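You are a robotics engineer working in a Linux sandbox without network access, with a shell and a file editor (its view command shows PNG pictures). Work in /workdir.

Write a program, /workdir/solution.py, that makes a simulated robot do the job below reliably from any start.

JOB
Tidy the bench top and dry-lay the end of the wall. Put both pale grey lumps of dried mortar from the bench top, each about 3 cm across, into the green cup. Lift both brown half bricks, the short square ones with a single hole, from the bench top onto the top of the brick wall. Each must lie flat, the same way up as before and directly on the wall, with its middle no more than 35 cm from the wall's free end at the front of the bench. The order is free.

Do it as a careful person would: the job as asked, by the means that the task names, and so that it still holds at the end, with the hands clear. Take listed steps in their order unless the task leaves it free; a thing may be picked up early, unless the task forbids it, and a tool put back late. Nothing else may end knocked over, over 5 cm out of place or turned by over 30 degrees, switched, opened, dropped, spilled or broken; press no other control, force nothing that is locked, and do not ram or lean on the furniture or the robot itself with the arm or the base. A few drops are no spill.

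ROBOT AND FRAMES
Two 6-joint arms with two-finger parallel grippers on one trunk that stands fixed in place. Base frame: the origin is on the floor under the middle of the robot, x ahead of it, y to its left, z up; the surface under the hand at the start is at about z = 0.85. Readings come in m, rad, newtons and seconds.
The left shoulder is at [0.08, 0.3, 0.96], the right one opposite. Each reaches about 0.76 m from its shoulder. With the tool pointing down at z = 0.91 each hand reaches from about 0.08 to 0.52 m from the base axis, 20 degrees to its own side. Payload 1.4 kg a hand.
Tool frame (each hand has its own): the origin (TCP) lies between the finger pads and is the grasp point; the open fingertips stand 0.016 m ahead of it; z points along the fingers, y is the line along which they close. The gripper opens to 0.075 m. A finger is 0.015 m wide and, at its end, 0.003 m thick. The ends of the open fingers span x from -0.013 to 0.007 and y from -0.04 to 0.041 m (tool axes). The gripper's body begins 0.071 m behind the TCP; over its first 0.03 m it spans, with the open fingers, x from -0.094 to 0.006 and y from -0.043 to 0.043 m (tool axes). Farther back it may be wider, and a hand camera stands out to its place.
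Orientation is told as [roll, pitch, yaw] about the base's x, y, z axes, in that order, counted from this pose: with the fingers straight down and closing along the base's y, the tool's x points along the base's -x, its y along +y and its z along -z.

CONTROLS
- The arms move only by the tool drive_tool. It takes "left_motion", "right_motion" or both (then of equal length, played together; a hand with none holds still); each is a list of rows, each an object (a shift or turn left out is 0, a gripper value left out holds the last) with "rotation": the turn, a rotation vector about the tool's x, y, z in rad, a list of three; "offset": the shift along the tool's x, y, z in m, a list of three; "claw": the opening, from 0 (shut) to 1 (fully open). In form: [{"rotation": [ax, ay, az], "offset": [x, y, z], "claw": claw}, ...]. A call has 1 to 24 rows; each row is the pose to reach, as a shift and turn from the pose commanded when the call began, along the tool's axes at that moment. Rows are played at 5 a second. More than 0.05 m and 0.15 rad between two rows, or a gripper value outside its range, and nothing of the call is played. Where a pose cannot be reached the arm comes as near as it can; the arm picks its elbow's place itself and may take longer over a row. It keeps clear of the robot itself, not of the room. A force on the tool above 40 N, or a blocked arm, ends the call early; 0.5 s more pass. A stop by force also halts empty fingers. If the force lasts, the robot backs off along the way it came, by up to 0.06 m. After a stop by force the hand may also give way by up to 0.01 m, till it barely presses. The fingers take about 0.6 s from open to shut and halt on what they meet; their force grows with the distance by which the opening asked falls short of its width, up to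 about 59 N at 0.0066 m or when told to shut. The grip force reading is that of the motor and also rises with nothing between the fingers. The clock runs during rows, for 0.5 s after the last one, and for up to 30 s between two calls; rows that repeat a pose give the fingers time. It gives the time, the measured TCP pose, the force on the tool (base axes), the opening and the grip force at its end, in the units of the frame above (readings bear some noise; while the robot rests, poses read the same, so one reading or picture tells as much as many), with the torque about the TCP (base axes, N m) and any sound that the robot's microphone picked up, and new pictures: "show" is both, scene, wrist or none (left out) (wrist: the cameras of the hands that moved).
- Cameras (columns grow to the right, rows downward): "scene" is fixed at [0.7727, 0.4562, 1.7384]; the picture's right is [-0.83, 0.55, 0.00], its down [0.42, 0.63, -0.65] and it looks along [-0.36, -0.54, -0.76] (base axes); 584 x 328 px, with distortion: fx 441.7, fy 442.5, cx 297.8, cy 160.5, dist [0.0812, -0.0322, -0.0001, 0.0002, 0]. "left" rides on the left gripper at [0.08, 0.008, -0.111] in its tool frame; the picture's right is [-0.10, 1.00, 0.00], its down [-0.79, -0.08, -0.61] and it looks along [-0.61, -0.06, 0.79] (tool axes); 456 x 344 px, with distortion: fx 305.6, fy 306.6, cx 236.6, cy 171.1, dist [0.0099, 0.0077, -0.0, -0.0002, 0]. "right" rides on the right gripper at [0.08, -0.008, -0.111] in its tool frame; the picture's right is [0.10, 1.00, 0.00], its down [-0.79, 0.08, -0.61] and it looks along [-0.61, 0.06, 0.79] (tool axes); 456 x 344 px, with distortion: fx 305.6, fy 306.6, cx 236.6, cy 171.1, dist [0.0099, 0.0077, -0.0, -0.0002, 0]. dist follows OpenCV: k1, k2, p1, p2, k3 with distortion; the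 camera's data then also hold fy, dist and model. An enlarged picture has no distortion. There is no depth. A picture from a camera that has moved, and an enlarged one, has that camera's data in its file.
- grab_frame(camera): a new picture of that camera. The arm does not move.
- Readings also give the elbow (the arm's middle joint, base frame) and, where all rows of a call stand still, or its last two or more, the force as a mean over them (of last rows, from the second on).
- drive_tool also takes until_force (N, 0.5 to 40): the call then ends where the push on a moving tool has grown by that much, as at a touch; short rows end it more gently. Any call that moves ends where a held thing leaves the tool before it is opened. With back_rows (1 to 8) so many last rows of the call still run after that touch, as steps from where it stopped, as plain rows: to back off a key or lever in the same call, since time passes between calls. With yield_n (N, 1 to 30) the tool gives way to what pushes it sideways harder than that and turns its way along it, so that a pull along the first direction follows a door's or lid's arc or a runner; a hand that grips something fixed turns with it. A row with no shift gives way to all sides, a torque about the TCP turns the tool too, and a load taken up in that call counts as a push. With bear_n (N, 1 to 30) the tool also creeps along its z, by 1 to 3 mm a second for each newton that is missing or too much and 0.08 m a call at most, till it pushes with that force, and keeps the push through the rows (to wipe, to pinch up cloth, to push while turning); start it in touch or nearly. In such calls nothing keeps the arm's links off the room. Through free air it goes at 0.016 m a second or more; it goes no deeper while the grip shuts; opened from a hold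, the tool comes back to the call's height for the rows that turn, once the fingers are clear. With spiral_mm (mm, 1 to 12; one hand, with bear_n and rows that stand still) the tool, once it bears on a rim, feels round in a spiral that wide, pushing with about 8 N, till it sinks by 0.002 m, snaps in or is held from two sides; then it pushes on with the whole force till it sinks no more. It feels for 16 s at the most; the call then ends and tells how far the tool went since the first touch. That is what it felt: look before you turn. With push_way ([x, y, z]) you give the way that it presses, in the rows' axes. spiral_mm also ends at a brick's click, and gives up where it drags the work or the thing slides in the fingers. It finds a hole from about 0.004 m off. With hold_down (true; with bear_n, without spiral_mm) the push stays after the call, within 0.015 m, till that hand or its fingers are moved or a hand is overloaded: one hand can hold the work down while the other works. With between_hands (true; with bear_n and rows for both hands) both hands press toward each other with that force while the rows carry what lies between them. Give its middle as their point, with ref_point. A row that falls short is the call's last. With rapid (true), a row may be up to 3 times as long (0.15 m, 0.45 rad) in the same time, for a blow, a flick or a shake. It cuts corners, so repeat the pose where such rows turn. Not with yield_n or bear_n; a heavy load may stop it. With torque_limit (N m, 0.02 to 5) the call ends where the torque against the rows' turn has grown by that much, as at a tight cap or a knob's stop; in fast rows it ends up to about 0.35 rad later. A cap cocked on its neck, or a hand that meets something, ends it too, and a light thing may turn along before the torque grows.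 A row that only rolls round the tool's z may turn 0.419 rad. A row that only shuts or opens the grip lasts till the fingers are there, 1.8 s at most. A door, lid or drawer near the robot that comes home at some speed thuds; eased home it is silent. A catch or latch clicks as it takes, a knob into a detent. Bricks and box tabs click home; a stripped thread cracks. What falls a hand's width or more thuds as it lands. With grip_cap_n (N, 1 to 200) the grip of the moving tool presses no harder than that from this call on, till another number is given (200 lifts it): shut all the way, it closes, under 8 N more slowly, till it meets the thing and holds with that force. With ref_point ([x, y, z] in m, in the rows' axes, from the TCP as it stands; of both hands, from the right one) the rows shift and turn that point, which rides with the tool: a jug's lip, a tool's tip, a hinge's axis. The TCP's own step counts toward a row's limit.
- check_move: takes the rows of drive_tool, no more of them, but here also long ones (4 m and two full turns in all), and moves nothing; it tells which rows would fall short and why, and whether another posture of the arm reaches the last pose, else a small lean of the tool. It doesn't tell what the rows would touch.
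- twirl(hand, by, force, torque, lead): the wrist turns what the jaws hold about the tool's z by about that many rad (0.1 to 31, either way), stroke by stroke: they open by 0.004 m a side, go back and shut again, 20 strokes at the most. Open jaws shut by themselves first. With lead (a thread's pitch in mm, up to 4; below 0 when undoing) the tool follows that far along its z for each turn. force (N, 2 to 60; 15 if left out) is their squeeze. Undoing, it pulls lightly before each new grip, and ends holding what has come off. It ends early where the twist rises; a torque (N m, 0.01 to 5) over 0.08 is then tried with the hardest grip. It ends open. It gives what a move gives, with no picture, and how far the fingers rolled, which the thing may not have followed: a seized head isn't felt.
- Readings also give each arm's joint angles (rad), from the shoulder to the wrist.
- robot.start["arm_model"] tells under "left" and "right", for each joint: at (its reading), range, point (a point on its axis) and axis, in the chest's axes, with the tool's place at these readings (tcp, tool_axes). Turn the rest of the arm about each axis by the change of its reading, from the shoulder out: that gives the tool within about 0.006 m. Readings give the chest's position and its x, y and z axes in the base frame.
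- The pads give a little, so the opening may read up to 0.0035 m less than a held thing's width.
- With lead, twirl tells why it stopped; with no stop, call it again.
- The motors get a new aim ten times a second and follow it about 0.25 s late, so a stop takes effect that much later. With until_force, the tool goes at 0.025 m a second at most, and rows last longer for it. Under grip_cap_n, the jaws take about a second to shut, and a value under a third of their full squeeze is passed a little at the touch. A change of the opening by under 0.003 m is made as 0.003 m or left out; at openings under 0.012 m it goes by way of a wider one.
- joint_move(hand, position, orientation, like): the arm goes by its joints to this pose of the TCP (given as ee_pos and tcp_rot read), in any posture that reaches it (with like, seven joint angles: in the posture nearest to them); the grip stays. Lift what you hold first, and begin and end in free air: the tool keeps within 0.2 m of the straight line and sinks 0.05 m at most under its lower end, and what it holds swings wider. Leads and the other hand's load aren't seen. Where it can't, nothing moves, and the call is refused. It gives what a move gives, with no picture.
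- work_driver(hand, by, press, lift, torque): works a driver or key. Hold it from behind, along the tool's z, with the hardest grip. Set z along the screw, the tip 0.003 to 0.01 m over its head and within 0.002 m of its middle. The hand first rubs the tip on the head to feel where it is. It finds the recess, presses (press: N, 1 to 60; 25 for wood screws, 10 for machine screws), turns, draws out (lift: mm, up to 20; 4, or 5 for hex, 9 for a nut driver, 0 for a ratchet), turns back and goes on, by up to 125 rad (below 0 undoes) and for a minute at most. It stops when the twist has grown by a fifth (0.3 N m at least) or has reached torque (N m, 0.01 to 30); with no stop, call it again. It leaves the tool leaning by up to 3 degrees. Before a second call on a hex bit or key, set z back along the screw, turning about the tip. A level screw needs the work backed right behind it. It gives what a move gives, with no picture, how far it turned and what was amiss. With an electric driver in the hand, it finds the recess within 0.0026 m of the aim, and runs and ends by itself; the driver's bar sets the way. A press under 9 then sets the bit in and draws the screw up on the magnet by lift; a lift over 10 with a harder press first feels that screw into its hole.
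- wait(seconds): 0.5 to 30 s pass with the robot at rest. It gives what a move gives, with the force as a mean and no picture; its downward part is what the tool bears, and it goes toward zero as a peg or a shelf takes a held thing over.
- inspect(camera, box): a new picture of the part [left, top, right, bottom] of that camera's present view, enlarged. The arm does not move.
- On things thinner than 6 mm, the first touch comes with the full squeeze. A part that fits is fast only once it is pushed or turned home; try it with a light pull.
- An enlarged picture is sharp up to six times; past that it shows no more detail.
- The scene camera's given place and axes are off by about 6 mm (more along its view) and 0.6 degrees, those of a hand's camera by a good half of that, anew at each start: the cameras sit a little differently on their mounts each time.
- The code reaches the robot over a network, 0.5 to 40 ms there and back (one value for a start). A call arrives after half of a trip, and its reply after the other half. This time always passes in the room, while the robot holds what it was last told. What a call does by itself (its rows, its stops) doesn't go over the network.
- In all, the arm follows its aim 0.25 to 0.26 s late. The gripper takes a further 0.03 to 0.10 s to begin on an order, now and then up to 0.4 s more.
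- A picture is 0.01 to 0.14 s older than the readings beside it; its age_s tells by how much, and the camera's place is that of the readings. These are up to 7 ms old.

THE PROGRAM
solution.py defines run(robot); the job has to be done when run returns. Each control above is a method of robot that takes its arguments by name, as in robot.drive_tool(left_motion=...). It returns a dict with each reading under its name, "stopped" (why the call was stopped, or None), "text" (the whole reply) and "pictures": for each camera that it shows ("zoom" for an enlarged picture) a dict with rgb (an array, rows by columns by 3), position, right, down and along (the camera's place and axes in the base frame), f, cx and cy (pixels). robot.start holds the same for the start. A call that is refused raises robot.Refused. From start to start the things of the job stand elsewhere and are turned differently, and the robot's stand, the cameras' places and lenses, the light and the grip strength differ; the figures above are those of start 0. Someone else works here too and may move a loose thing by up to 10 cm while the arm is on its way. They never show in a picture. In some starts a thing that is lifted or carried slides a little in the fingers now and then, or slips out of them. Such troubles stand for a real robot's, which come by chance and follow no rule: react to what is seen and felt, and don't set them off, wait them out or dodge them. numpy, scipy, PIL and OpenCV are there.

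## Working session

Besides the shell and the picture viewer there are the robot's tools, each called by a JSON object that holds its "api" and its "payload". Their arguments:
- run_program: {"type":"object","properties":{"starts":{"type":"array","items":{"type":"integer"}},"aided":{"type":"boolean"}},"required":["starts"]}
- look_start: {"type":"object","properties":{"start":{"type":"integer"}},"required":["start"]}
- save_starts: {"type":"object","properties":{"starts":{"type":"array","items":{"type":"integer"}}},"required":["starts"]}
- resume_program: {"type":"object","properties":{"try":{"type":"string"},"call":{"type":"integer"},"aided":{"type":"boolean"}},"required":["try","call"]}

Start 0 reads:
time_s: 0.0
left_ee_pos: [0.3975, 0.2971, 0.8855]
left_tcp_rot: [-0.007, -0.005, -0.011]
left_wrist_force: [-0.5, 1.1, -0.3]
left_ft_torque: [-0.02, 0.04, 0.0]
left_grip_width: 0.075
left_grasp_force: 0.1
left_joint angles: [0.005, 0.464, 0.0, 1.628, 1.045, 1.564, -0.005]
left_elbow: [0.1981, 0.2991, 1.1962]
right_ee_pos: [0.3977, -0.2994, 0.8845]
right_tcp_rot: [-0.005, -0.004, 0.009]
right_wrist_force: [-0.6, 0.0, 0.7]
right_ft_torque: [0.01, -0.01, -0.01]
right_grip_width: 0.075
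right_grasp_force: 0.1
right_joint angles: [0.005, 0.468, 0.0, 1.628, 1.044, 1.576, -0.005]
right_elbow: [0.1989, -0.2991, 1.1959]
chest position: [-0.0, 0.0001, 0.96]
chest axes: [[1.0, 0.0, 0.0], [0.0, 1.0, 0.0], [0.0, 0.0, 1.0]]
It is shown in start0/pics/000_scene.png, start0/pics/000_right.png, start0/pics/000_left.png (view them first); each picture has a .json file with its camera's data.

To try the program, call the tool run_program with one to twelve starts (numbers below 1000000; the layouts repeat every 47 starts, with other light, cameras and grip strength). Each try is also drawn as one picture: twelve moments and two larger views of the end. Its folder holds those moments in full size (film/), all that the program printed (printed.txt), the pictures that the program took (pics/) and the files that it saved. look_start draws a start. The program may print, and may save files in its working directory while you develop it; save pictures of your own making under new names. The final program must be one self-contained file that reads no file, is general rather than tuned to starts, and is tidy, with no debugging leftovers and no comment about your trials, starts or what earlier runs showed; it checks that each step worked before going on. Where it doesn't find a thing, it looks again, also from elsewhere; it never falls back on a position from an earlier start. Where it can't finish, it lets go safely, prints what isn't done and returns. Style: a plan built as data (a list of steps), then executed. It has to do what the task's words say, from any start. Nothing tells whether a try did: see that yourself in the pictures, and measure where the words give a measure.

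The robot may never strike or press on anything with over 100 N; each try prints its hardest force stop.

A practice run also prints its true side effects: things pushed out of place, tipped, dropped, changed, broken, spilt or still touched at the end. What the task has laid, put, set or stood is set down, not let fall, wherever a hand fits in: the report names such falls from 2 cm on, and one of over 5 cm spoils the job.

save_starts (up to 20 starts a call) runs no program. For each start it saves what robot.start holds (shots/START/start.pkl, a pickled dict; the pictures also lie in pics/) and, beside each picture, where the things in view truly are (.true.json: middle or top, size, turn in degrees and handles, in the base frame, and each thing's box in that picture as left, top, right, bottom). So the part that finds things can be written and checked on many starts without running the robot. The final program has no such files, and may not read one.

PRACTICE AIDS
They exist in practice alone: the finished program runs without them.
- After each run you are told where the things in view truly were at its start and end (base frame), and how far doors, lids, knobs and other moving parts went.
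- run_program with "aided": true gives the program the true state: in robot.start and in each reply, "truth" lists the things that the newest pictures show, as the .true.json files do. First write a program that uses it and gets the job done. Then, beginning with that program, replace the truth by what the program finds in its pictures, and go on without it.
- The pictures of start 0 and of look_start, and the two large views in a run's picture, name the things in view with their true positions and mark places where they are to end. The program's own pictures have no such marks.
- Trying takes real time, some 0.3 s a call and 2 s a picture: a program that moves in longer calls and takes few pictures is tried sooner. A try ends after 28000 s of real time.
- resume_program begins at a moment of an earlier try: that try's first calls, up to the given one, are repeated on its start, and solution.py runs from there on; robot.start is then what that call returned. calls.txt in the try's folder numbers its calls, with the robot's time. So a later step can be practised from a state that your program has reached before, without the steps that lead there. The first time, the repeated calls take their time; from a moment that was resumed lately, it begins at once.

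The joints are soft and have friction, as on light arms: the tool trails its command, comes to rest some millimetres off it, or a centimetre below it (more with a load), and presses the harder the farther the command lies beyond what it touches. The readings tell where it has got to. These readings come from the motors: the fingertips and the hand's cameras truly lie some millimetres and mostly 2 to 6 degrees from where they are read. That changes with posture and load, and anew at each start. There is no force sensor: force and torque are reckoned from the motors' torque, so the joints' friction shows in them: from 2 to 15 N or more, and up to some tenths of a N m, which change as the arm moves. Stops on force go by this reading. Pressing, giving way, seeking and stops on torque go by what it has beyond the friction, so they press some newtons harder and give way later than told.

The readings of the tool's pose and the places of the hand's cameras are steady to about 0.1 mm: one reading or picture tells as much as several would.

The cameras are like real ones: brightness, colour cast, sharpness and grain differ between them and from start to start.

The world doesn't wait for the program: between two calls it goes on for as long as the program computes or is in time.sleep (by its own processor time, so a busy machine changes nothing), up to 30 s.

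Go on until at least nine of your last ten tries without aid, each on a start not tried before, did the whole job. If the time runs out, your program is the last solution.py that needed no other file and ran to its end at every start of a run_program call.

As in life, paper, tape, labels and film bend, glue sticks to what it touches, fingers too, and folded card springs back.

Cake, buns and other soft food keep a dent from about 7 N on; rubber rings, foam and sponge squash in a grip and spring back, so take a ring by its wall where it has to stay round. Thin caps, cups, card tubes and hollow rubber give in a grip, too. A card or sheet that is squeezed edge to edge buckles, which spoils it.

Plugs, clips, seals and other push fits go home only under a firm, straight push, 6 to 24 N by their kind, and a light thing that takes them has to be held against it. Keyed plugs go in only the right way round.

```bash
cd /workdir; ls -laR . | head -50; cat start0/pics/*.json; nproc; free -g; python3 -c "import cv2, scipy, numpy; print(cv2.__version__, scipy.__version__, numpy.__version__)"
```

```text
.:
total 16
drwxr-xr-x  4 agent agent 4096 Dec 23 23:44 .
drwxr-xr-x 22 root  root  4096 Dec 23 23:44 ..
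drwxr-xr-x  2 agent agent 4096 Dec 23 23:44 pics
drwxr-xr-x  3 agent agent 4096 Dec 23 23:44 start0

./pics:
total 8
drwxr-xr-x 2 agent agent 4096 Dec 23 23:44 .
drwxr-xr-x 4 agent agent 4096 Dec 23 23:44 ..

./start0:
total 12
drwxr-xr-x 3 agent agent 4096 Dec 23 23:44 .
drwxr-xr-x 4 agent agent 4096 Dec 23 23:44 ..
drwxr-xr-x 2 agent agent 4096 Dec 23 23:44 pics

./start0/pics:
total 648
drwxr-xr-x 2 agent agent   4096 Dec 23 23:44 .
drwxr-xr-x 3 agent agent   4096 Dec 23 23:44 ..
-rw-r--r-- 1 agent agent    275 Jan  1  1970 000_left.json
-rw-r--r-- 1 agent agent 152883 Jan  1  1970 000_left.png
-rw-r--r-- 1 agent agent    275 Jan  1  1970 000_right.json
-rw-r--r-- 1 agent agent 161863 Jan  1  1970 000_right.png
-rw-r--r-- 1 agent agent    277 Jan  1  1970 000_scene.json
-rw-r--r-- 1 agent agent 322372 Jan  1  1970 000_scene.png
{"position": [0.3173, 0.3065, 0.996], "right": [0.1076, 0.9941, -0.0084], "down": [0.7833, -0.0795, 0.6165], "along": [0.6123, -0.0729, -0.7873], "f": 305.6, "cx": 236.6, "cy": 171.1, "fy": 306.6, "dist": [0.0099, 0.0077, -0.0, -0.0002, 0], "model": "radial", "age_s": 0.037}{"position": [0.3179, -0.3073, 0.9954], "right": [-0.1068, 0.9943, -0.0069], "down": [0.7838, 0.0885, 0.6147], "along": [0.6117, 0.0602, -0.7888], "f": 305.6, "cx": 236.6, "cy": 171.1, "fy": 306.6, "dist": [0.0099, 0.0077, -0.0, -0.0002, 0], "model": "radial", "age_s": 0.03}{"position": [0.7727, 0.4562, 1.7384], "right": [-0.8347, 0.5507, 0.0], "down": [0.4172, 0.6323, -0.6528], "along": [-0.3595, -0.5449, -0.7576], "f": 441.7, "cx": 297.8, "cy": 160.5, "fy": 442.5, "dist": [0.0812, -0.0322, -0.0001, 0.0002, 0], "model": "radial", "age_s": 0.039}2
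               total        used        free      shared  buff/cache   available
Mem:               3           0           3           0           0           3
Swap:              0           0           0
4.12.0 1.16.1 2.3.5
```

View /workdir/start0/pics/000_scene.png

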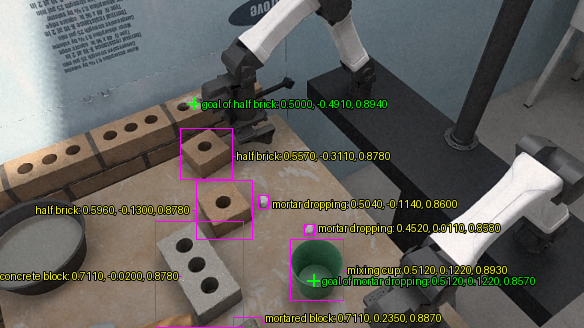

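View /workdir/start0/pics/000_right.png

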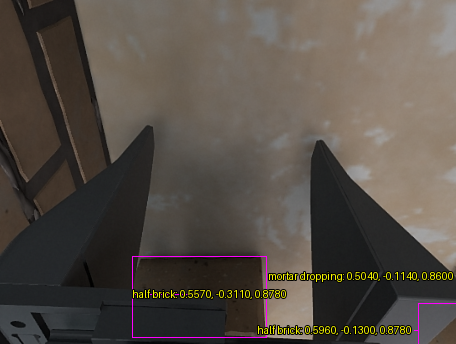

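View /workdir/start0/pics/000_left.png

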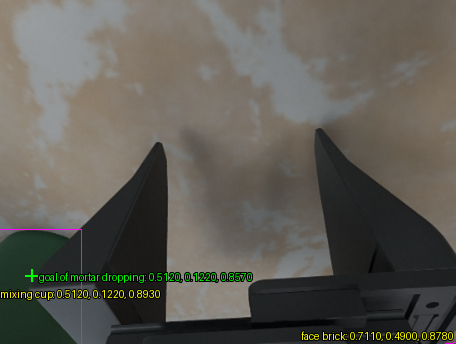

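{"api": "save_starts", "payload": {"starts": [0,1,2,3,4,5,6,7,8,9,10,11,12,13,14,15,16,17,18,19]}}

```text
shots/0: start.pkl, pics/000_scene.true.json, pics/000_right.true.json, pics/000_left.true.json
shots/1: start.pkl, pics/000_scene.true.json, pics/000_right.true.json, pics/000_left.true.json
shots/2: start.pkl, pics/000_scene.true.json, pics/000_right.true.json, pics/000_left.true.json
shots/3: start.pkl, pics/000_scene.true.json, pics/000_right.true.json, pics/000_left.true.json
shots/4: start.pkl, pics/000_scene.true.json, pics/000_right.true.json, pics/000_left.true.json
shots/5: start.pkl, pics/000_scene.true.json, pics/000_right.true.json, pics/000_left.true.json
shots/6: start.pkl, pics/000_scene.true.json, pics/000_right.true.json, pics/000_left.true.json
shots/7: start.pkl, pics/000_scene.true.json, pics/000_right.true.json, pics/000_left.true.json
shots/8: start.pkl, pics/000_scene.true.json, pics/000_right.true.json, pics/000_left.true.json
shots/9: start.pkl, pics/000_scene.true.json, pics/000_right.true.json, pics/000_left.true.json
shots/10: start.pkl, pics/000_scene.true.json, pics/000_right.true.json, pics/000_left.true.json
shots/11: start.pkl, pics/000_scene.true.json, pics/000_right.true.json, pics/000_left.true.json
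shots/12: start.pkl, pics/000_scene.true.json, pics/000_right.true.json, pics/000_left.true.json
shots/13: start.pkl, pics/000_scene.true.json, pics/000_right.true.json, pics/000_left.true.json
shots/14: start.pkl, pics/000_scene.true.json, pics/000_right.true.json, pics/000_left.true.json
shots/15: start.pkl, pics/000_scene.true.json, pics/000_right.true.json, pics/000_left.true.json
shots/16: start.pkl, pics/000_scene.true.json, pics/000_right.true.json, pics/000_left.true.json
shots/17: start.pkl, pics/000_scene.true.json, pics/000_right.true.json, pics/000_left.true.json
shots/18: start.pkl, pics/000_scene.true.json, pics/000_right.true.json, pics/000_left.true.json
shots/19: start.pkl, pics/000_scene.true.json, pics/000_right.true.json, pics/000_left.true.json
```

{"api": "look_start", "payload": {"start": 1}}

```text
time_s: 0.0
left_ee_pos: [0.5018, 0.3014, 0.8913]
left_tcp_rot: [0.009, -0.026, 0.005]
left_wrist_force: [0.4, -0.3, -0.3]
left_ft_torque: [0.03, -0.02, -0.04]
left_grip_width: 0.075
left_grasp_force: 0.1
left_joint angles: [0.0, 0.904, 0.0, 0.871, 1.342, 1.58, 0.005]
left_elbow: [0.2869, 0.2999, 1.1229]
right_ee_pos: [0.3053, -0.2979, 0.8844]
right_tcp_rot: [0.007, 0.0, 0.009]
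right_wrist_force: [0.7, 0.3, 0.1]
right_ft_torque: [0.0, 0.01, 0.02]
right_grip_width: 0.075
right_grasp_force: 0.0
right_joint angles: [0.003, 0.138, 0.0, 2.066, 0.937, 1.564, -0.005]
right_elbow: [0.1161, -0.2999, 1.2209]
chest position: [-0.0001, 0.0001, 0.9599]
chest axes: [[1.0, 0.0, 0.0], [0.0, 1.0, 0.0], [0.0, 0.0, 1.0]]
pictures: runs/002_start1/pics/000_scene.png, runs/002_start1/pics/000_right.png, runs/002_start1/pics/000_left.png
```

```bash
cd /workdir; ls shots/0 shots/0/pics; cat shots/0/pics/*.true.json; echo; python3 -c "
import pickle
d=pickle.load(open('shots/0/start.pkl','rb'))
for k,v in d.items():
    if k=='pictures':
        for c,p in v.items():
            print(c,{kk:(vv if kk!='rgb' else vv.shape) for kk,vv in p.items()})
    else: print(repr(k),repr(v))
"
```

```text
shots/0:
pics
start.pkl

shots/0/pics:
000_left.json
000_left.png
000_left.true.json
000_right.json
000_right.png
000_right.true.json
000_scene.json
000_scene.png
000_scene.true.json
{"time_s": 0.0, "things": [{"name": "mortar dropping", "centre": [0.504, -0.114, 0.86], "size": [0.034, 0.026, 0.02], "yaw": -133.0, "tilt": 0, "foot_top_z": [0.85, 0.87]}, {"name": "mixing cup", "centre": [0.512, 0.122, 0.893], "size": [0.104, 0.101, 0.085], "yaw": -149.0, "tilt": 0, "foot_top_z": [0.85, 0.935], "box": [-3, 229, 81, 354]}, {"name": "mortar dropping", "centre": [0.452, 0.011, 0.858], "size": [0.027, 0.021, 0.016], "yaw": -155.0, "tilt": 0, "foot_top_z": [0.85, 0.866]}, {"name": "half brick", "centre": [0.557, -0.311, 0.878], "size": [0.092, 0.092, 0.057], "yaw": -81.0, "tilt": 0, "foot_top_z": [0.85, 0.907]}, {"name": "brick wall top", "top": [0.5, -0.491, 0.894], "size": [0.092, 0.34], "yaw": -90.0}, {"name": "half brick", "centre": [0.596, -0.13, 0.878], "size": [0.092, 0.092, 0.057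], "yaw": -90.0, "tilt": 0, "foot_top_z": [0.85, 0.907]}, {"name": "mortared block", "centre": [0.711, 0.235, 0.887], "size": [0.194, 0.092, 0.074], "yaw": -88.0, "tilt": 0, "foot_top_z": [0.85, 0.924]}, {"name": "face brick", "centre": [0.711, 0.49, 0.878], "size": [0.194, 0.092, 0.057], "yaw": -94.0, "tilt": 0, "foot_top_z": [0.85, 0.907], "box": [440, 344, 476, 353]}, {"name": "concrete block", "centre": [0.711, -0.02, 0.878], "size": [0.194, 0.092, 0.057], "yaw": -87.0, "tilt": 0, "foot_top_z": [0.85, 0.907]}]}{"time_s": 0.0, "things": [{"name": "mortar dropping", "centre": [0.504, -0.114, 0.86], "size": [0.034, 0.026, 0.02], "yaw": -133.0, "tilt": 0, "foot_top_z": [0.85, 0.87], "box": [456, 261, 474, 290]}, {"name": "mixing cup", "centre": [0.512, 0.122, 0.893], "size": [0.104, 0.101, 0.085], "yaw": -149.0, "tilt": 0, "foot_top_z": [0.85, 0.935]}, {"name": "mortar dropping", "centre": [0.452, 0.011, 0.858], "size": [0.027, 0.021, 0.016], "yaw": -155.0, "tilt": 0, "foot_top_z": [0.85, 0.866]}, {"name": "half brick", "centre": [0.557, -0.311, 0.878], "size": [0.092, 0.092, 0.057], "yaw": -81.0, "tilt": 0, "foot_top_z": [0.85, 0.907], "box": [132, 256, 266, 337]}, {"name": "brick wall top", "top": [0.5, -0.491, 0.894], "size": [0.092, 0.34], "yaw": -90.0}, {"name": "half brick", "centre": [0.596, -0.13, 0.878], "size": [0.092, 0.092, 0.057], "yaw": -90.0, "tilt": 0, "foot_top_z": [0.85, 0.907], "box": [418, 303, 476, 353]}, {"name": "mortared block", "centre": [0.711, 0.235, 0.887], "size": [0.194, 0.092, 0.074], "yaw": -88.0, "tilt": 0, "foot_top_z": [0.85, 0.924]}, {"name": "face brick", "centre": [0.711, 0.49, 0.878], "size": [0.194, 0.092, 0.057], "yaw": -94.0, "tilt": 0, "foot_top_z": [0.85, 0.907]}, {"name": "concrete block", "centre": [0.711, -0.02, 0.878], "size":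 [0.194, 0.092, 0.057], "yaw": -87.0, "tilt": 0, "foot_top_z": [0.85, 0.907]}]}{"time_s": 0.0, "things": [{"name": "mortar dropping", "centre": [0.504, -0.114, 0.86], "size": [0.034, 0.026, 0.02], "yaw": -133.0, "tilt": 0, "foot_top_z": [0.85, 0.87], "box": [258, 195, 268, 208]}, {"name": "mixing cup", "centre": [0.512, 0.122, 0.893], "size": [0.104, 0.101, 0.085], "yaw": -149.0, "tilt": 0, "foot_top_z": [0.85, 0.935], "box": [290, 239, 343, 300]}, {"name": "mortar dropping", "centre": [0.452, 0.011, 0.858], "size": [0.027, 0.021, 0.016], "yaw": -155.0, "tilt": 0, "foot_top_z": [0.85, 0.866], "box": [304, 224, 314, 235]}, {"name": "half brick", "centre": [0.557, -0.311, 0.878], "size": [0.092, 0.092, 0.057], "yaw": -81.0, "tilt": 0, "foot_top_z": [0.85, 0.907], "box": [180, 128, 232, 179]}, {"name": "brick wall top", "top": [0.5, -0.491, 0.894], "size": [0.092, 0.34], "yaw": -90.0}, {"name": "half brick", "centre": [0.596, -0.13, 0.878], "size": [0.092, 0.092, 0.057], "yaw": -90.0, "tilt": 0, "foot_top_z": [0.85, 0.907], "box": [196, 180, 252, 239]}, {"name": "mortared block", "centre": [0.711, 0.235, 0.887], "size": [0.194, 0.092, 0.074], "yaw": -88.0, "tilt": 0, "foot_top_z": [0.85, 0.924], "box": [233, 317, 261, 330]}, {"name": "face brick", "centre": [0.711, 0.49, 0.878], "size": [0.194, 0.092, 0.057], "yaw": -94.0, "tilt": 0, "foot_top_z": [0.85, 0.907]}, {"name": "concrete block", "centre": [0.711, -0.02, 0.878], "size": [0.194, 0.092, 0.057], "yaw": -87.0, "tilt": 0, "foot_top_z": [0.85, 0.907], "box": [155, 221, 243, 327]}]}
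'stopped' None
'text' 'time_s: 0.0\nleft_ee_pos: [0.3975, 0.2971, 0.8855]\nleft_tcp_rot: [-0.007, -0.005, -0.011]\nleft_wrist_force: [-0.5, 1.1, -0.3]\nleft_ft_torque: [-0.02, 0.04, 0.0]\nleft_grip_width: 0.075\nleft_grasp_force: 0.1\nleft_joint angles: [0.005, 0.464, 0.0, 1.628, 1.045, 1.564, -0.005]\nleft_elbow: [0.1981, 0.2991, 1.1962]\nright_ee_pos: [0.3977, -0.2994, 0.8845]\nright_tcp_rot: [-0.005, -0.004, 0.009]\nright_wrist_force: [-0.6, 0.0, 0.7]\nright_ft_torque: [0.01, -0.01, -0.01]\nright_grip_width: 0.075\nright_grasp_force: 0.1\nright_joint angles: [0.005, 0.468, 0.0, 1.628, 1.044, 1.576, -0.005]\nright_elbow: [0.1989, -0.2991, 1.1959]\nchest position: [-0.0, 0.0001, 0.96]\nchest axes: [[1.0, 0.0, 0.0], [0.0, 1.0, 0.0], [0.0, 0.0, 1.0]]'
'time_s' 0.0
'left_ee_pos' [0.3975, 0.2971, 0.8855]
'left_tcp_rot' [-0.007, -0.005, -0.011]
'left_wrist_force' [-0.5, 1.1, -0.3]
'left_ft_torque' [-0.02, 0.04, 0.0]
'left_grip_width' 0.075
'left_grasp_force' 0.1
'left_joint angles' [0.005, 0.464, 0.0, 1.628, 1.045, 1.564, -0.005]
'left_elbow' [0.1981, 0.2991, 1.1962]
'right_ee_pos' [0.3977, -0.2994, 0.8845]
'right_tcp_rot' [-0.005, -0.004, 0.009]
'right_wrist_force' [-0.6, 0.0, 0.7]
'right_ft_torque' [0.01, -0.01, -0.01]
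'right_grip_width' 0.075
'right_grasp_force' 0.1
'right_joint angles' [0.005, 0.468, 0.0, 1.628, 1.044, 1.576, -0.005]
'right_elbow' [0.1989, -0.2991, 1.1959]
'chest position' [-0.0, 0.0001, 0.96]
'chest axes' [[1.0, 0.0, 0.0], [0.0, 1.0, 0.0], [0.0, 0.0, 1.0]]
scene {'position': array([0.7727, 0.4562, 1.7384]), 'right': array([-0.8347,  0.5507,  0.    ]), 'down': array([ 0.4172,  0.6323, -0.6528]), 'along': array([-0.3595, -0.5449, -0.7576]), 'f': 441.7, 'cx': 297.8, 'cy': 160.5, 'fy': 442.5, 'dist': array([ 0.0812, -0.0322, -0.0001,  0.0002,  0.    ]), 'model': 'radial', 'age_s': 0.039, 'rgb': (328, 584, 3)}
right {'position': array([ 0.3179, -0.3073,  0.9954]), 'right': array([-0.1068,  0.9943, -0.0069]), 'down': array([0.7838, 0.0885, 0.6147]), 'along': array([ 0.6117,  0.0602, -0.7888]), 'f': 305.6, 'cx': 236.6, 'cy': 171.1, 'fy': 306.6, 'dist': array([ 0.0099,  0.0077, -0.    , -0.0002,  0.    ]), 'model': 'radial', 'age_s': 0.03, 'rgb': (344, 456, 3)}
left {'position': array([0.3173, 0.3065, 0.996 ]), 'right': array([ 0.1076,  0.9941, -0.0084]), 'down': array([ 0.7833, -0.0795,  0.6165]), 'along': array([ 0.6123, -0.0729, -0.7873]), 'f': 305.6, 'cx': 236.6, 'cy': 171.1, 'fy': 306.6, 'dist': array([ 0.0099,  0.0077, -0.    , -0.0002,  0.    ]), 'model': 'radial', 'age_s': 0.037, 'rgb': (344, 456, 3)}
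'arm_model' {'left': {'at': [0.00524, 0.46426, 0.0, 1.62769, 1.04528, 1.56312, -0.00524], 'range': [[-2.58309, 3.01942], [-1.53589, 2.05949], [0.0, 0.0], [0.03491, 3.05433], [-1.53589, 1.53589], [0.03491, 3.10669], [-2.05949, 2.05949]], 'point': [[0.06, 0.3, -0.0409], [0.08, 0.2999, 0.0], [0.08, 0.2999, 0.0], [0.1982, 0.2993, 0.2361], [0.4406, 0.298, 0.1661], [0.4804, 0.2978, 0.0923], [0.441, 0.2978, 0.0568]], 'axis': [[0.0, 0.0, -1.0], [0.0052, 1.0, 0.0], [0.0, 0.0, 0.0], [0.0052, 1.0, 0.0], [0.0052, 1.0, 0.0], [1.0, -0.0052, 0.0044], [-0.0044, 0.0076, 1.0]], 'slides': [False, False, False, False, False, False, False], 'tcp': [0.3976, 0.2972, -0.0744], 'tool_axes': [[-0.9999, 0.0104, -0.0044], [0.0105, 0.9999, -0.0076], [0.0044, -0.0076, -1.0]]}, 'right': {'at': [0.00471, 0.4674, 0.0, 1.62769, 1.04301, 1.57568, -0.00436], 'range': [[-2.58309, 3.01942], [-1.53589, 2.05949], [0.0, 0.0], [0.03491, 3.05433], [-1.53589, 1.53589], [0.03491, 3.10669], [-2.05949, 2.05949]], 'point': [[0.06, -0.3, -0.0409], [0.08, -0.2999, 0.0], [0.08, -0.2999, 0.0], [0.1989, -0.2993, 0.2357], [0.4411, -0.2982, 0.165], [0.4808, -0.298, 0.0911], [0.4414, -0.2984, 0.0557]], 'axis': [[0.0, 0.0, 1.0], [-0.0048, 1.0, 0.0], [0.0, 0.0, 0.0], [-0.0048, 1.0, 0.0], [-0.0048, 1.0, 0.0], [-1.0, -0.0048, -0.0035], [0.0035, -0.005, -1.0]], 'slides': [False, False, False, False, False, False, False], 'tcp': [0.3979, -0.2994, -0.0755], 'tool_axes': [[-1.0, -0.0092, -0.0035], [-0.0092, 0.9999, -0.005], [0.0035, -0.005, -1.0]]}}
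```

```bash
cd /workdir; mkdir -p dev; cat > dev/mont.py <<'E'
import sys,cv2,numpy as np,pickle
def mont(ims,cols,out):
    h=max(i.shape[0] for i in ims); w=max(i.shape[1] for i in ims)
    rows=(len(ims)+cols-1)//cols
    M=np.zeros((rows*h,cols*w,3),np.uint8)
    for k,i in enumerate(ims):
        M[(k//cols)*h:(k//cols)*h+i.shape[0],(k%cols)*w:(k%cols)*w+i.shape[1]]=i
    cv2.imwrite(out,M)
if __name__=='__main__':
    a,b=int(sys.argv[1]),int(sys.argv[2])
    ims=[]
    for s in range(a,b):
        d=pickle.load(open(f'shots/{s}/start.pkl','rb'))
        im=np.ascontiguousarray(np.array(d['pictures'][sys.argv[3]]['rgb'],np.uint8)[:,:,::-1])
        cv2.putText(im,str(s),(5,20),0,0.7,(0,255,255),2)
        ims.append(im)
    mont(ims,3,sys.argv[4])
E
python3 dev/mont.py 0 9 scene dev/m0.png; python3 dev/mont.py 9 18 scene dev/m1.png
```

```text
(no output)
```

View /workdir/dev/m0.png

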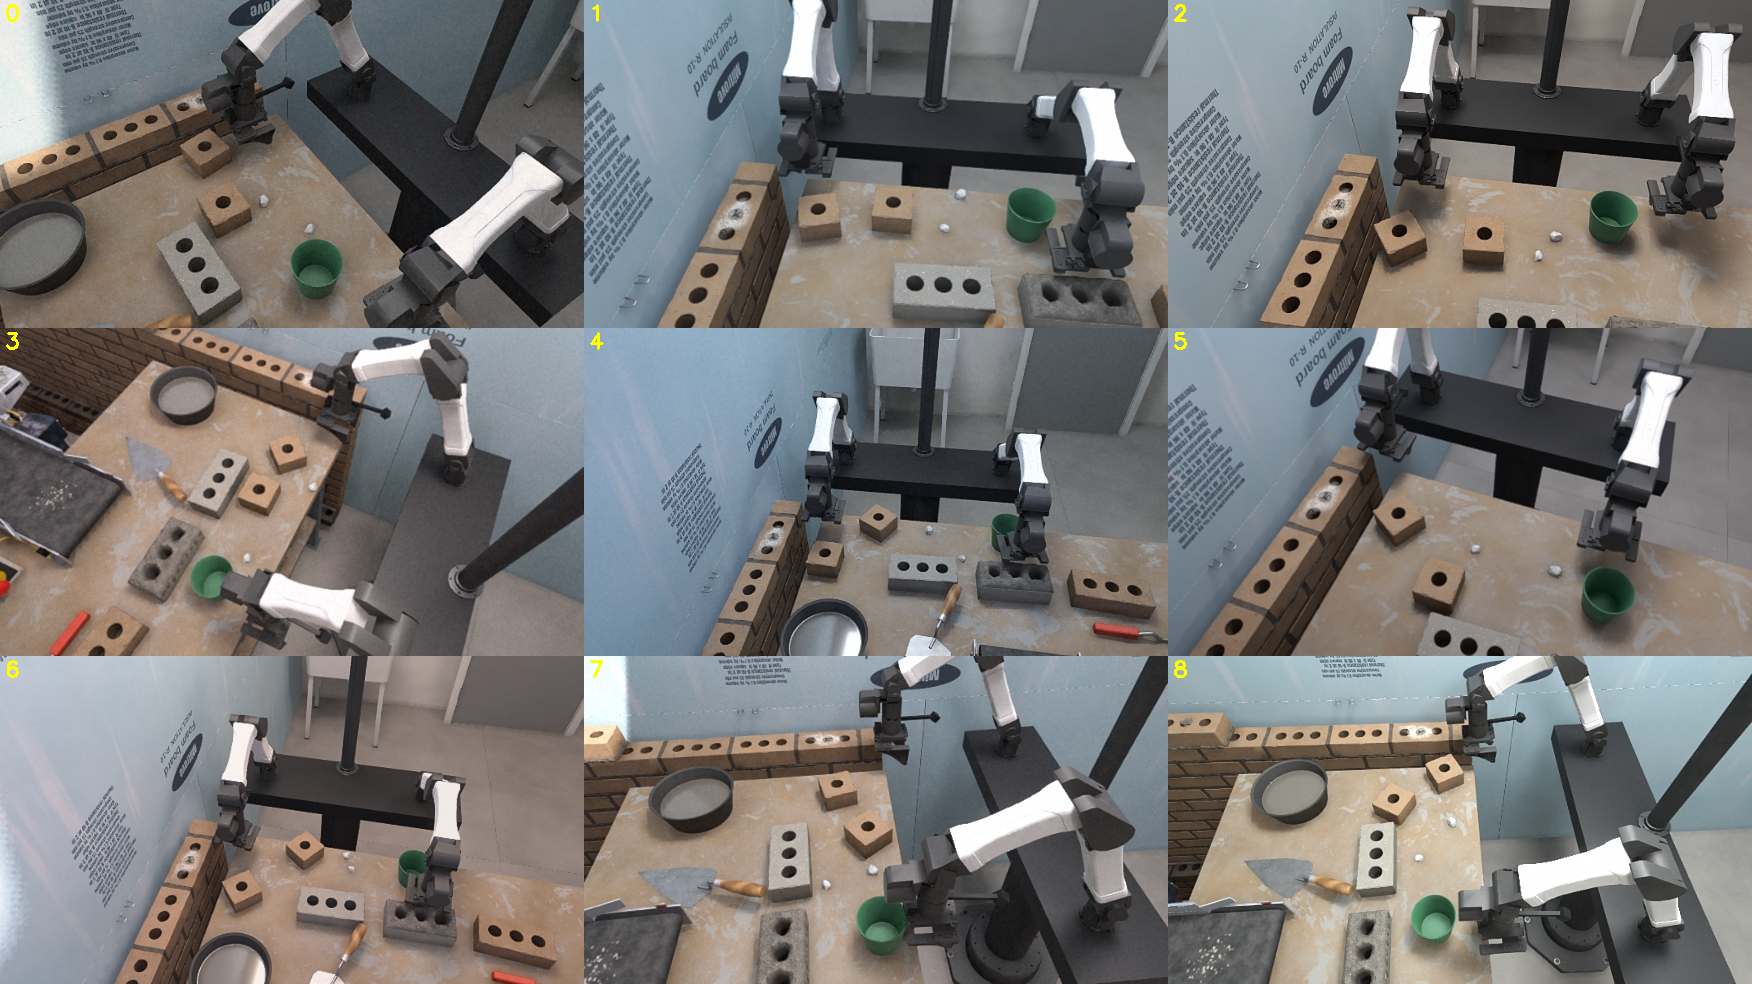

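View /workdir/dev/m1.png

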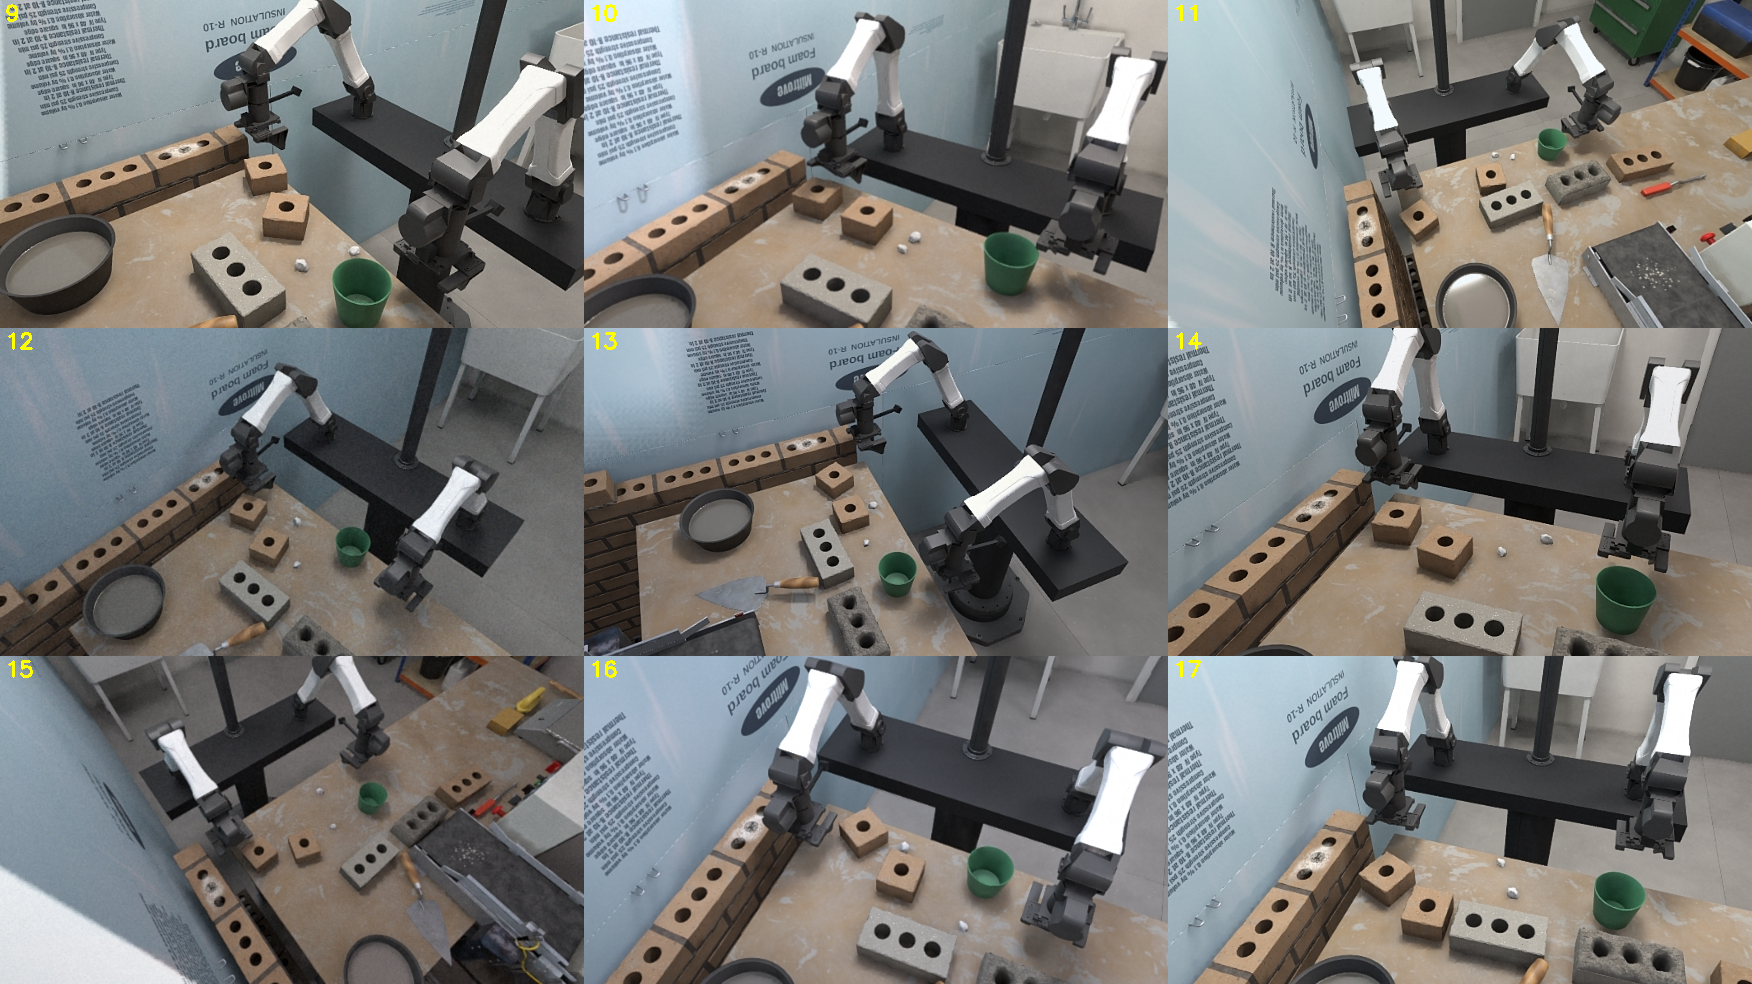

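```bash
cd /workdir; cat > dev/tab.py <<'E'
import json,pickle,sys,os,numpy as np
for s in sorted(int(x) for x in os.listdir('shots')):
    t=json.load(open(f'shots/{s}/pics/000_scene.true.json'))['things']
    d=pickle.load(open(f'shots/{s}/start.pkl','rb'))
    print('==',s,'L',d['left_ee_pos'],'R',d['right_ee_pos'],'cam',d['pictures']['scene']['position'],round(d['pictures']['scene']['f']),round(d['pictures']['right']['f']), d['chest position'])
    o=[]
    for n in ['brick wall top','half brick','mortar dropping','mixing cup','concrete block']:
        for x in t:
            if x['name']==n: o.append(f"{n[:6]} {x.get('centre',x.get('top'))} {x['yaw']:.0f}"+(f" {x['size']}" if n[:3] in('mor',) else ''))
    print('   ',' | '.join(o))
E
python3 dev/tab.py
```

```text
== 0 L [0.3975, 0.2971, 0.8855] R [0.3977, -0.2994, 0.8845] cam [0.7727 0.4562 1.7384] 442 306 [-0.0, 0.0001, 0.96]
    brick  [0.5, -0.491, 0.894] -90 | half b [0.557, -0.311, 0.878] -81 | half b [0.596, -0.13, 0.878] -90 | mortar [0.504, -0.114, 0.86] -133 [0.034, 0.026, 0.02] | mortar [0.452, 0.011, 0.858] -155 [0.027, 0.021, 0.016] | mixing [0.512, 0.122, 0.893] -149 | concre [0.711, -0.02, 0.878] -87
== 1 L [0.5018, 0.3014, 0.8913] R [0.3053, -0.2979, 0.8844] cam [ 1.1121 -0.0432  1.6822] 442 306 [-0.0001, 0.0001, 0.9599]
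    brick  [0.5, -0.441, 0.894] -90 | half b [0.46, -0.254, 0.878] -74 | half b [0.421, -0.085, 0.878] -90 | mortar [0.332, 0.078, 0.86] 121 [0.034, 0.026, 0.02] | mortar [0.444, 0.038, 0.858] 65 [0.027, 0.021, 0.016] | mixing [0.42, 0.222, 0.893] 170 | concre [0.625, 0.03, 0.878] -87
== 2 L [0.3966, 0.3008, 0.885] R [0.3968, -0.2998, 0.8842] cam [ 1.1525 -0.0648  1.7385] 442 306 [0.0001, -0.0, 0.9599]
    brick  [0.55, -0.491, 0.894] -90 | half b [0.596, -0.319, 0.878] -52 | half b [0.575, -0.126, 0.878] 4 | mortar [0.524, 0.039, 0.86] -80 [0.034, 0.026, 0.02] | mortar [0.582, 0.0, 0.858] 176 [0.027, 0.021, 0.016] | mixing [0.482, 0.157, 0.893] -88
== 3 L [0.3084, 0.3018, 0.885] R [0.397, -0.3009, 0.8848] cam [0.2226 0.4503 1.8608] 389 306 [0.0, -0.0, 0.9599]
    brick  [0.6, -0.441, 0.894] -90 | half b [0.539, -0.148, 0.878] 137 | half b [0.549, 0.013, 0.878] 92 | mortar [0.425, -0.087, 0.86] 79 [0.034, 0.026, 0.02] | mortar [0.494, 0.191, 0.858] -79 [0.027, 0.021, 0.016] | mixing [0.526, 0.287, 0.893] 16 | concre [0.671, 0.03, 0.878] -87
== 4 L [0.498, 0.3022, 0.8891] R [0.3989, -0.2977, 0.8846] cam [1.4634 0.0243 1.8933] 442 306 [0.0, -0.0001, 0.9601]
    brick  [0.55, -0.441, 0.894] -90 | half b [0.591, -0.261, 0.878] 177 | half b [0.417, -0.124, 0.878] -32 | mortar [0.409, 0.042, 0.86] 170 [0.034, 0.026, 0.02] | mortar [0.517, 0.149, 0.858] 36 [0.027, 0.021, 0.016] | mixing [0.434, 0.283, 0.893] 98 | concre [0.61, 0.03, 0.878] -87
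== 5 L [0.3977, 0.2995, 0.8851] R [0.3056, -0.3001, 0.8846] cam [1.0504 0.1775 1.7942] 442 306 [-0.0001, -0.0002, 0.9599]
    brick  [0.55, -0.391, 0.894] -90 | half b [0.525, -0.189, 0.878] -31 | half b [0.654, -0.03, 0.878] -90 | mortar [0.521, 0.206, 0.86] 92 [0.034, 0.026, 0.02] | mortar [0.529, 0.012, 0.858] 124 [0.027, 0.021, 0.016] | mixing [0.569, 0.318, 0.893] 160 | concre [0.769, 0.08, 0.878] -87
== 6 L [0.4983, 0.3035, 0.888] R [0.3975, -0.3007, 0.8843] cam [1.3072 0.069  2.0427] 442 306 [-0.0, -0.0001, 0.9601]
    brick  [0.55, -0.441, 0.894] -90 | half b [0.604, -0.245, 0.878] 131 | half b [0.411, -0.086, 0.878] 52 | mortar [0.388, 0.053, 0.86] -36 [0.034, 0.026, 0.02] | mortar [0.439, 0.074, 0.858] -111 [0.027, 0.021, 0.016] | mixing [0.437, 0.265, 0.893] 113 | concre [0.608, 0.03, 0.878] -87
== 7 L [0.3968, 0.3003, 0.8855] R [0.3973, -0.3006, 0.8848] cam [0.5784 0.6969 1.6598] 399 306 [0.0, -0.0002, 0.9601]
    brick  [0.65, -0.391, 0.894] -90 | half b [0.611, -0.158, 0.878] 13 | half b [0.538, 0.015, 0.878] 34 | mortar [0.537, 0.117, 0.86] 122 [0.034, 0.026, 0.02] | mortar [0.651, 0.146, 0.858] -70 [0.027, 0.021, 0.016] | mixing [0.533, 0.293, 0.893] -12 | concre [0.734, 0.08, 0.878] -87
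== 8 L [0.397, 0.3003, 0.8852] R [0.3984, -0.2998, 0.8844] cam [0.5262 0.5622 1.775 ] 370 306 [0.0001, -0.0001, 0.96]
    brick  [0.65, -0.391, 0.894] -90 | half b [0.556, -0.212, 0.878] 116 | half b [0.708, -0.101, 0.878] 149 | mortar [0.54, -0.04, 0.86] -80 [0.034, 0.026, 0.02] | mortar [0.636, 0.073, 0.858] -178 [0.027, 0.021, 0.016] | mixing [0.588, 0.268, 0.893] 70 | concre [0.743, 0.08, 0.878] -87
== 9 L [0.3965, 0.3029, 0.8868] R [0.398, -0.3009, 0.8847] cam [0.9748 0.6257 1.5397] 442 306 [0.0, -0.0001, 0.96]
    brick  [0.65, -0.391, 0.894] -90 | half b [0.506, -0.18, 0.878] 162 | half b [0.553, -0.015, 0.878] -45 | mortar [0.601, 0.109, 0.86] -80 [0.034, 0.026, 0.02] | mortar [0.485, 0.141, 0.858] 162 [0.027, 0.021, 0.016] | mixing [0.577, 0.256, 0.893] -171 | concre [0.734, 0.08, 0.878] -87
== 10 L [0.3069, 0.2975, 0.8852] R [0.3055, -0.2981, 0.8839] cam [1.1281 0.3401 1.5182] 442 306 [0.0, -0.0, 0.9599]
    brick  [0.5, -0.491, 0.894] -90 | half b [0.433, -0.297, 0.878] 5 | half b [0.44, -0.14, 0.878] 4 | mortar [0.412, -0.026, 0.86] 149 [0.034, 0.026, 0.02] | mortar [0.46, -0.032, 0.858] -91 [0.027, 0.021, 0.016] | mixing [0.424, 0.192, 0.893] 2 | concre [0.665, -0.058, 0.878] -87
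== 11 L [0.3791, 0.409, 0.8859] R [0.3964, -0.3008, 0.8845] cam [ 1.0581 -0.2834  1.8048] 312 306 [0.0001, -0.0002, 0.96]
    brick  [0.55, -0.441, 0.894] -90 | half b [0.566, -0.274, 0.878] -159 | half b [0.496, 0.006, 0.878] 170 | mortar [0.386, 0.073, 0.86] -103 [0.034, 0.026, 0.02] | mortar [0.418, 0.133, 0.858] 128 [0.027, 0.021, 0.016] | mixing [0.443, 0.272, 0.893] 52 | concre [0.614, 0.03, 0.878] -87
== 12 L [0.3981, 0.2995, 0.8863] R [0.3979, -0.3005, 0.8846] cam [1.0774 0.4994 2.0341] 442 306 [-0.0, 0.0, 0.9599]
    brick  [0.55, -0.441, 0.894] -90 | half b [0.525, -0.239, 0.878] 107 | half b [0.575, -0.091, 0.878] 106 | mortar [0.434, -0.104, 0.86] -129 [0.034, 0.026, 0.02] | mortar [0.553, 0.006, 0.858] 2 [0.027, 0.021, 0.016] | mixing [0.414, 0.105, 0.893] -177 | concre [0.715, -0.009, 0.878] -87
== 13 L [0.3946, 0.3029, 0.8868] R [0.3977, -0.2977, 0.8846] cam [0.8618 0.8333 1.935 ] 442 306 [0.0, -0.0, 0.9599]
    brick  [0.65, -0.391, 0.894] -90 | half b [0.598, -0.189, 0.878] -158 | half b [0.6, -0.03, 0.878] -90 | mortar [0.515, -0.053, 0.86] 156 [0.034, 0.026, 0.02] | mortar [0.59, 0.078, 0.858] 47 [0.027, 0.021, 0.016] | mixing [0.563, 0.242, 0.893] 36 | concre [0.715, 0.08, 0.878] -87
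== 14 L [0.3993, 0.2981, 0.8865] R [0.3088, -0.2977, 0.8855] cam [1.1993 0.2174 1.5301] 442 306 [-0.0001, -0.0001, 0.9599]
    brick  [0.5, -0.441, 0.894] -90 | half b [0.466, -0.231, 0.878] -173 | half b [0.521, -0.083, 0.878] -7 | mortar [0.379, 0.116, 0.86] -99 [0.034, 0.026, 0.02] | mortar [0.456, 0.028, 0.858] -141 [0.027, 0.021, 0.016] | mixing [0.555, 0.288, 0.893] 79 | concre [0.709, 0.03, 0.878] -87
== 15 L [0.398, 0.2976, 0.8853] R [0.3941, -0.2992, 0.8845] cam [ 0.9184 -0.3937  1.8313] 291 306 [0.0, 0.0002, 0.9602]
    brick  [0.55, -0.441, 0.894] -90 | half b [0.528, -0.251, 0.878] 93 | half b [0.6, -0.111, 0.878] -108 | mortar [0.445, 0.097, 0.86] -145 [0.034, 0.026, 0.02] | mortar [0.596, 0.032, 0.858] 75 [0.027, 0.021, 0.016] | mixing [0.61, 0.204, 0.893] 54
== 16 L [0.3981, 0.2992, 0.8873] R [0.4002, -0.2995, 0.8863] cam [0.9514 0.1185 1.8056] 442 306 [-0.0001, -0.0, 0.9601]
    brick  [0.5, -0.441, 0.894] -90 | half b [0.378, -0.178, 0.878] 148 | half b [0.455, -0.044, 0.878] -88 | mortar [0.366, -0.07, 0.86] -169 [0.034, 0.026, 0.02] | mortar [0.507, 0.128, 0.858] -131 [0.027, 0.021, 0.016] | mixing [0.38, 0.142, 0.893] -99 | concre [0.607, 0.03, 0.878] -87
== 17 L [0.3053, 0.3026, 0.8848] R [0.3938, -0.2976, 0.8843] cam [1.1898 0.1249 1.679 ] 442 306 [0.0001, 0.0, 0.9598]
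    brick  [0.6, -0.441, 0.894] -90 | half b [0.586, -0.257, 0.878] 159 | half b [0.651, -0.131, 0.878] 93 | mortar [0.526, 0.033, 0.86] -118 [0.034, 0.026, 0.02] | mortar [0.438, -0.017, 0.858] -120 [0.027, 0.021, 0.016] | mixing [0.514, 0.256, 0.893] 2 | concre [0.656, 0.03, 0.878] -87
== 18 L [0.3027, 0.2977, 0.89] R [0.3079, -0.3026, 0.8845] cam [0.9688 0.0684 1.8288] 442 306 [-0.0001, 0.0001, 0.96]
    brick  [0.5, -0.441, 0.894] -90 | half b [0.451, -0.242, 0.878] 74 | half b [0.468, -0.075, 0.878] -95 | mortar [0.445, 0.082, 0.86] 36 [0.034, 0.026, 0.02] | mortar [0.523, 0.03, 0.858] -17 [0.027, 0.021, 0.016] | mixing [0.454, 0.263, 0.893] -117
== 19 L [0.305, 0.3006, 0.8875] R [0.3883, -0.2219, 0.8854] cam [0.8383 0.6891 2.0276] 442 306 [-0.0, -0.0001, 0.96]
    brick  [0.5, -0.391, 0.894] -90 | half b [0.505, -0.197, 0.878] -74 | half b [0.553, -0.037, 0.878] 27 | mortar [0.449, -0.006, 0.86] 86 [0.034, 0.026, 0.02] | mortar [0.492, 0.14, 0.858] -88 [0.027, 0.021, 0.016] | mixing [0.511, 0.281, 0.893] 102 | concre [0.718, 0.08, 0.878] -87
```

View /workdir/runs/002_start1/pics/000_scene.png

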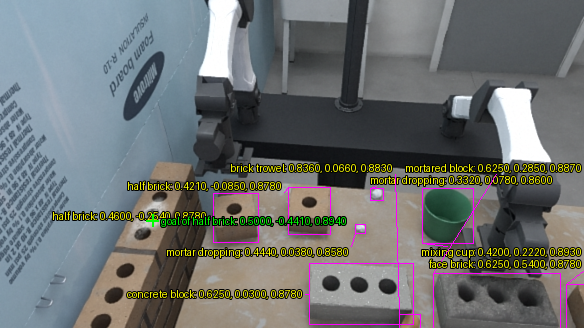

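{"api": "save_starts", "payload": {"starts": [20,21,22,23,24,25,26,27,28,29,47,48,49,50,51,52,53,54,55,56]}}

```text
shots/20: start.pkl, pics/000_scene.true.json, pics/000_right.true.json, pics/000_left.true.json
shots/21: start.pkl, pics/000_scene.true.json, pics/000_right.true.json, pics/000_left.true.json
shots/22: start.pkl, pics/000_scene.true.json, pics/000_right.true.json, pics/000_left.true.json
shots/23: start.pkl, pics/000_scene.true.json, pics/000_right.true.json, pics/000_left.true.json
shots/24: start.pkl, pics/000_scene.true.json, pics/000_right.true.json, pics/000_left.true.json
shots/25: start.pkl, pics/000_scene.true.json, pics/000_right.true.json, pics/000_left.true.json
shots/26: start.pkl, pics/000_scene.true.json, pics/000_right.true.json, pics/000_left.true.json
shots/27: start.pkl, pics/000_scene.true.json, pics/000_right.true.json, pics/000_left.true.json
shots/28: start.pkl, pics/000_scene.true.json, pics/000_right.true.json, pics/000_left.true.json
shots/29: start.pkl, pics/000_scene.true.json, pics/000_right.true.json, pics/000_left.true.json
shots/47: start.pkl, pics/000_scene.true.json, pics/000_right.true.json, pics/000_left.true.json
shots/48: start.pkl, pics/000_scene.true.json, pics/000_right.true.json, pics/000_left.true.json
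shots/49: start.pkl, pics/000_scene.true.json, pics/000_right.true.json, pics/000_left.true.json
shots/50: start.pkl, pics/000_scene.true.json, pics/000_right.true.json, pics/000_left.true.json
shots/51: start.pkl, pics/000_scene.true.json, pics/000_right.true.json, pics/000_left.true.json
shots/52: start.pkl, pics/000_scene.true.json, pics/000_right.true.json, pics/000_left.true.json
shots/53: start.pkl, pics/000_scene.true.json, pics/000_right.true.json, pics/000_left.true.json
shots/54: start.pkl, pics/000_scene.true.json, pics/000_right.true.json, pics/000_left.true.json
shots/55: start.pkl, pics/000_scene.true.json, pics/000_right.true.json, pics/000_left.true.json
shots/56: start.pkl, pics/000_scene.true.json, pics/000_right.true.json, pics/000_left.true.json
```

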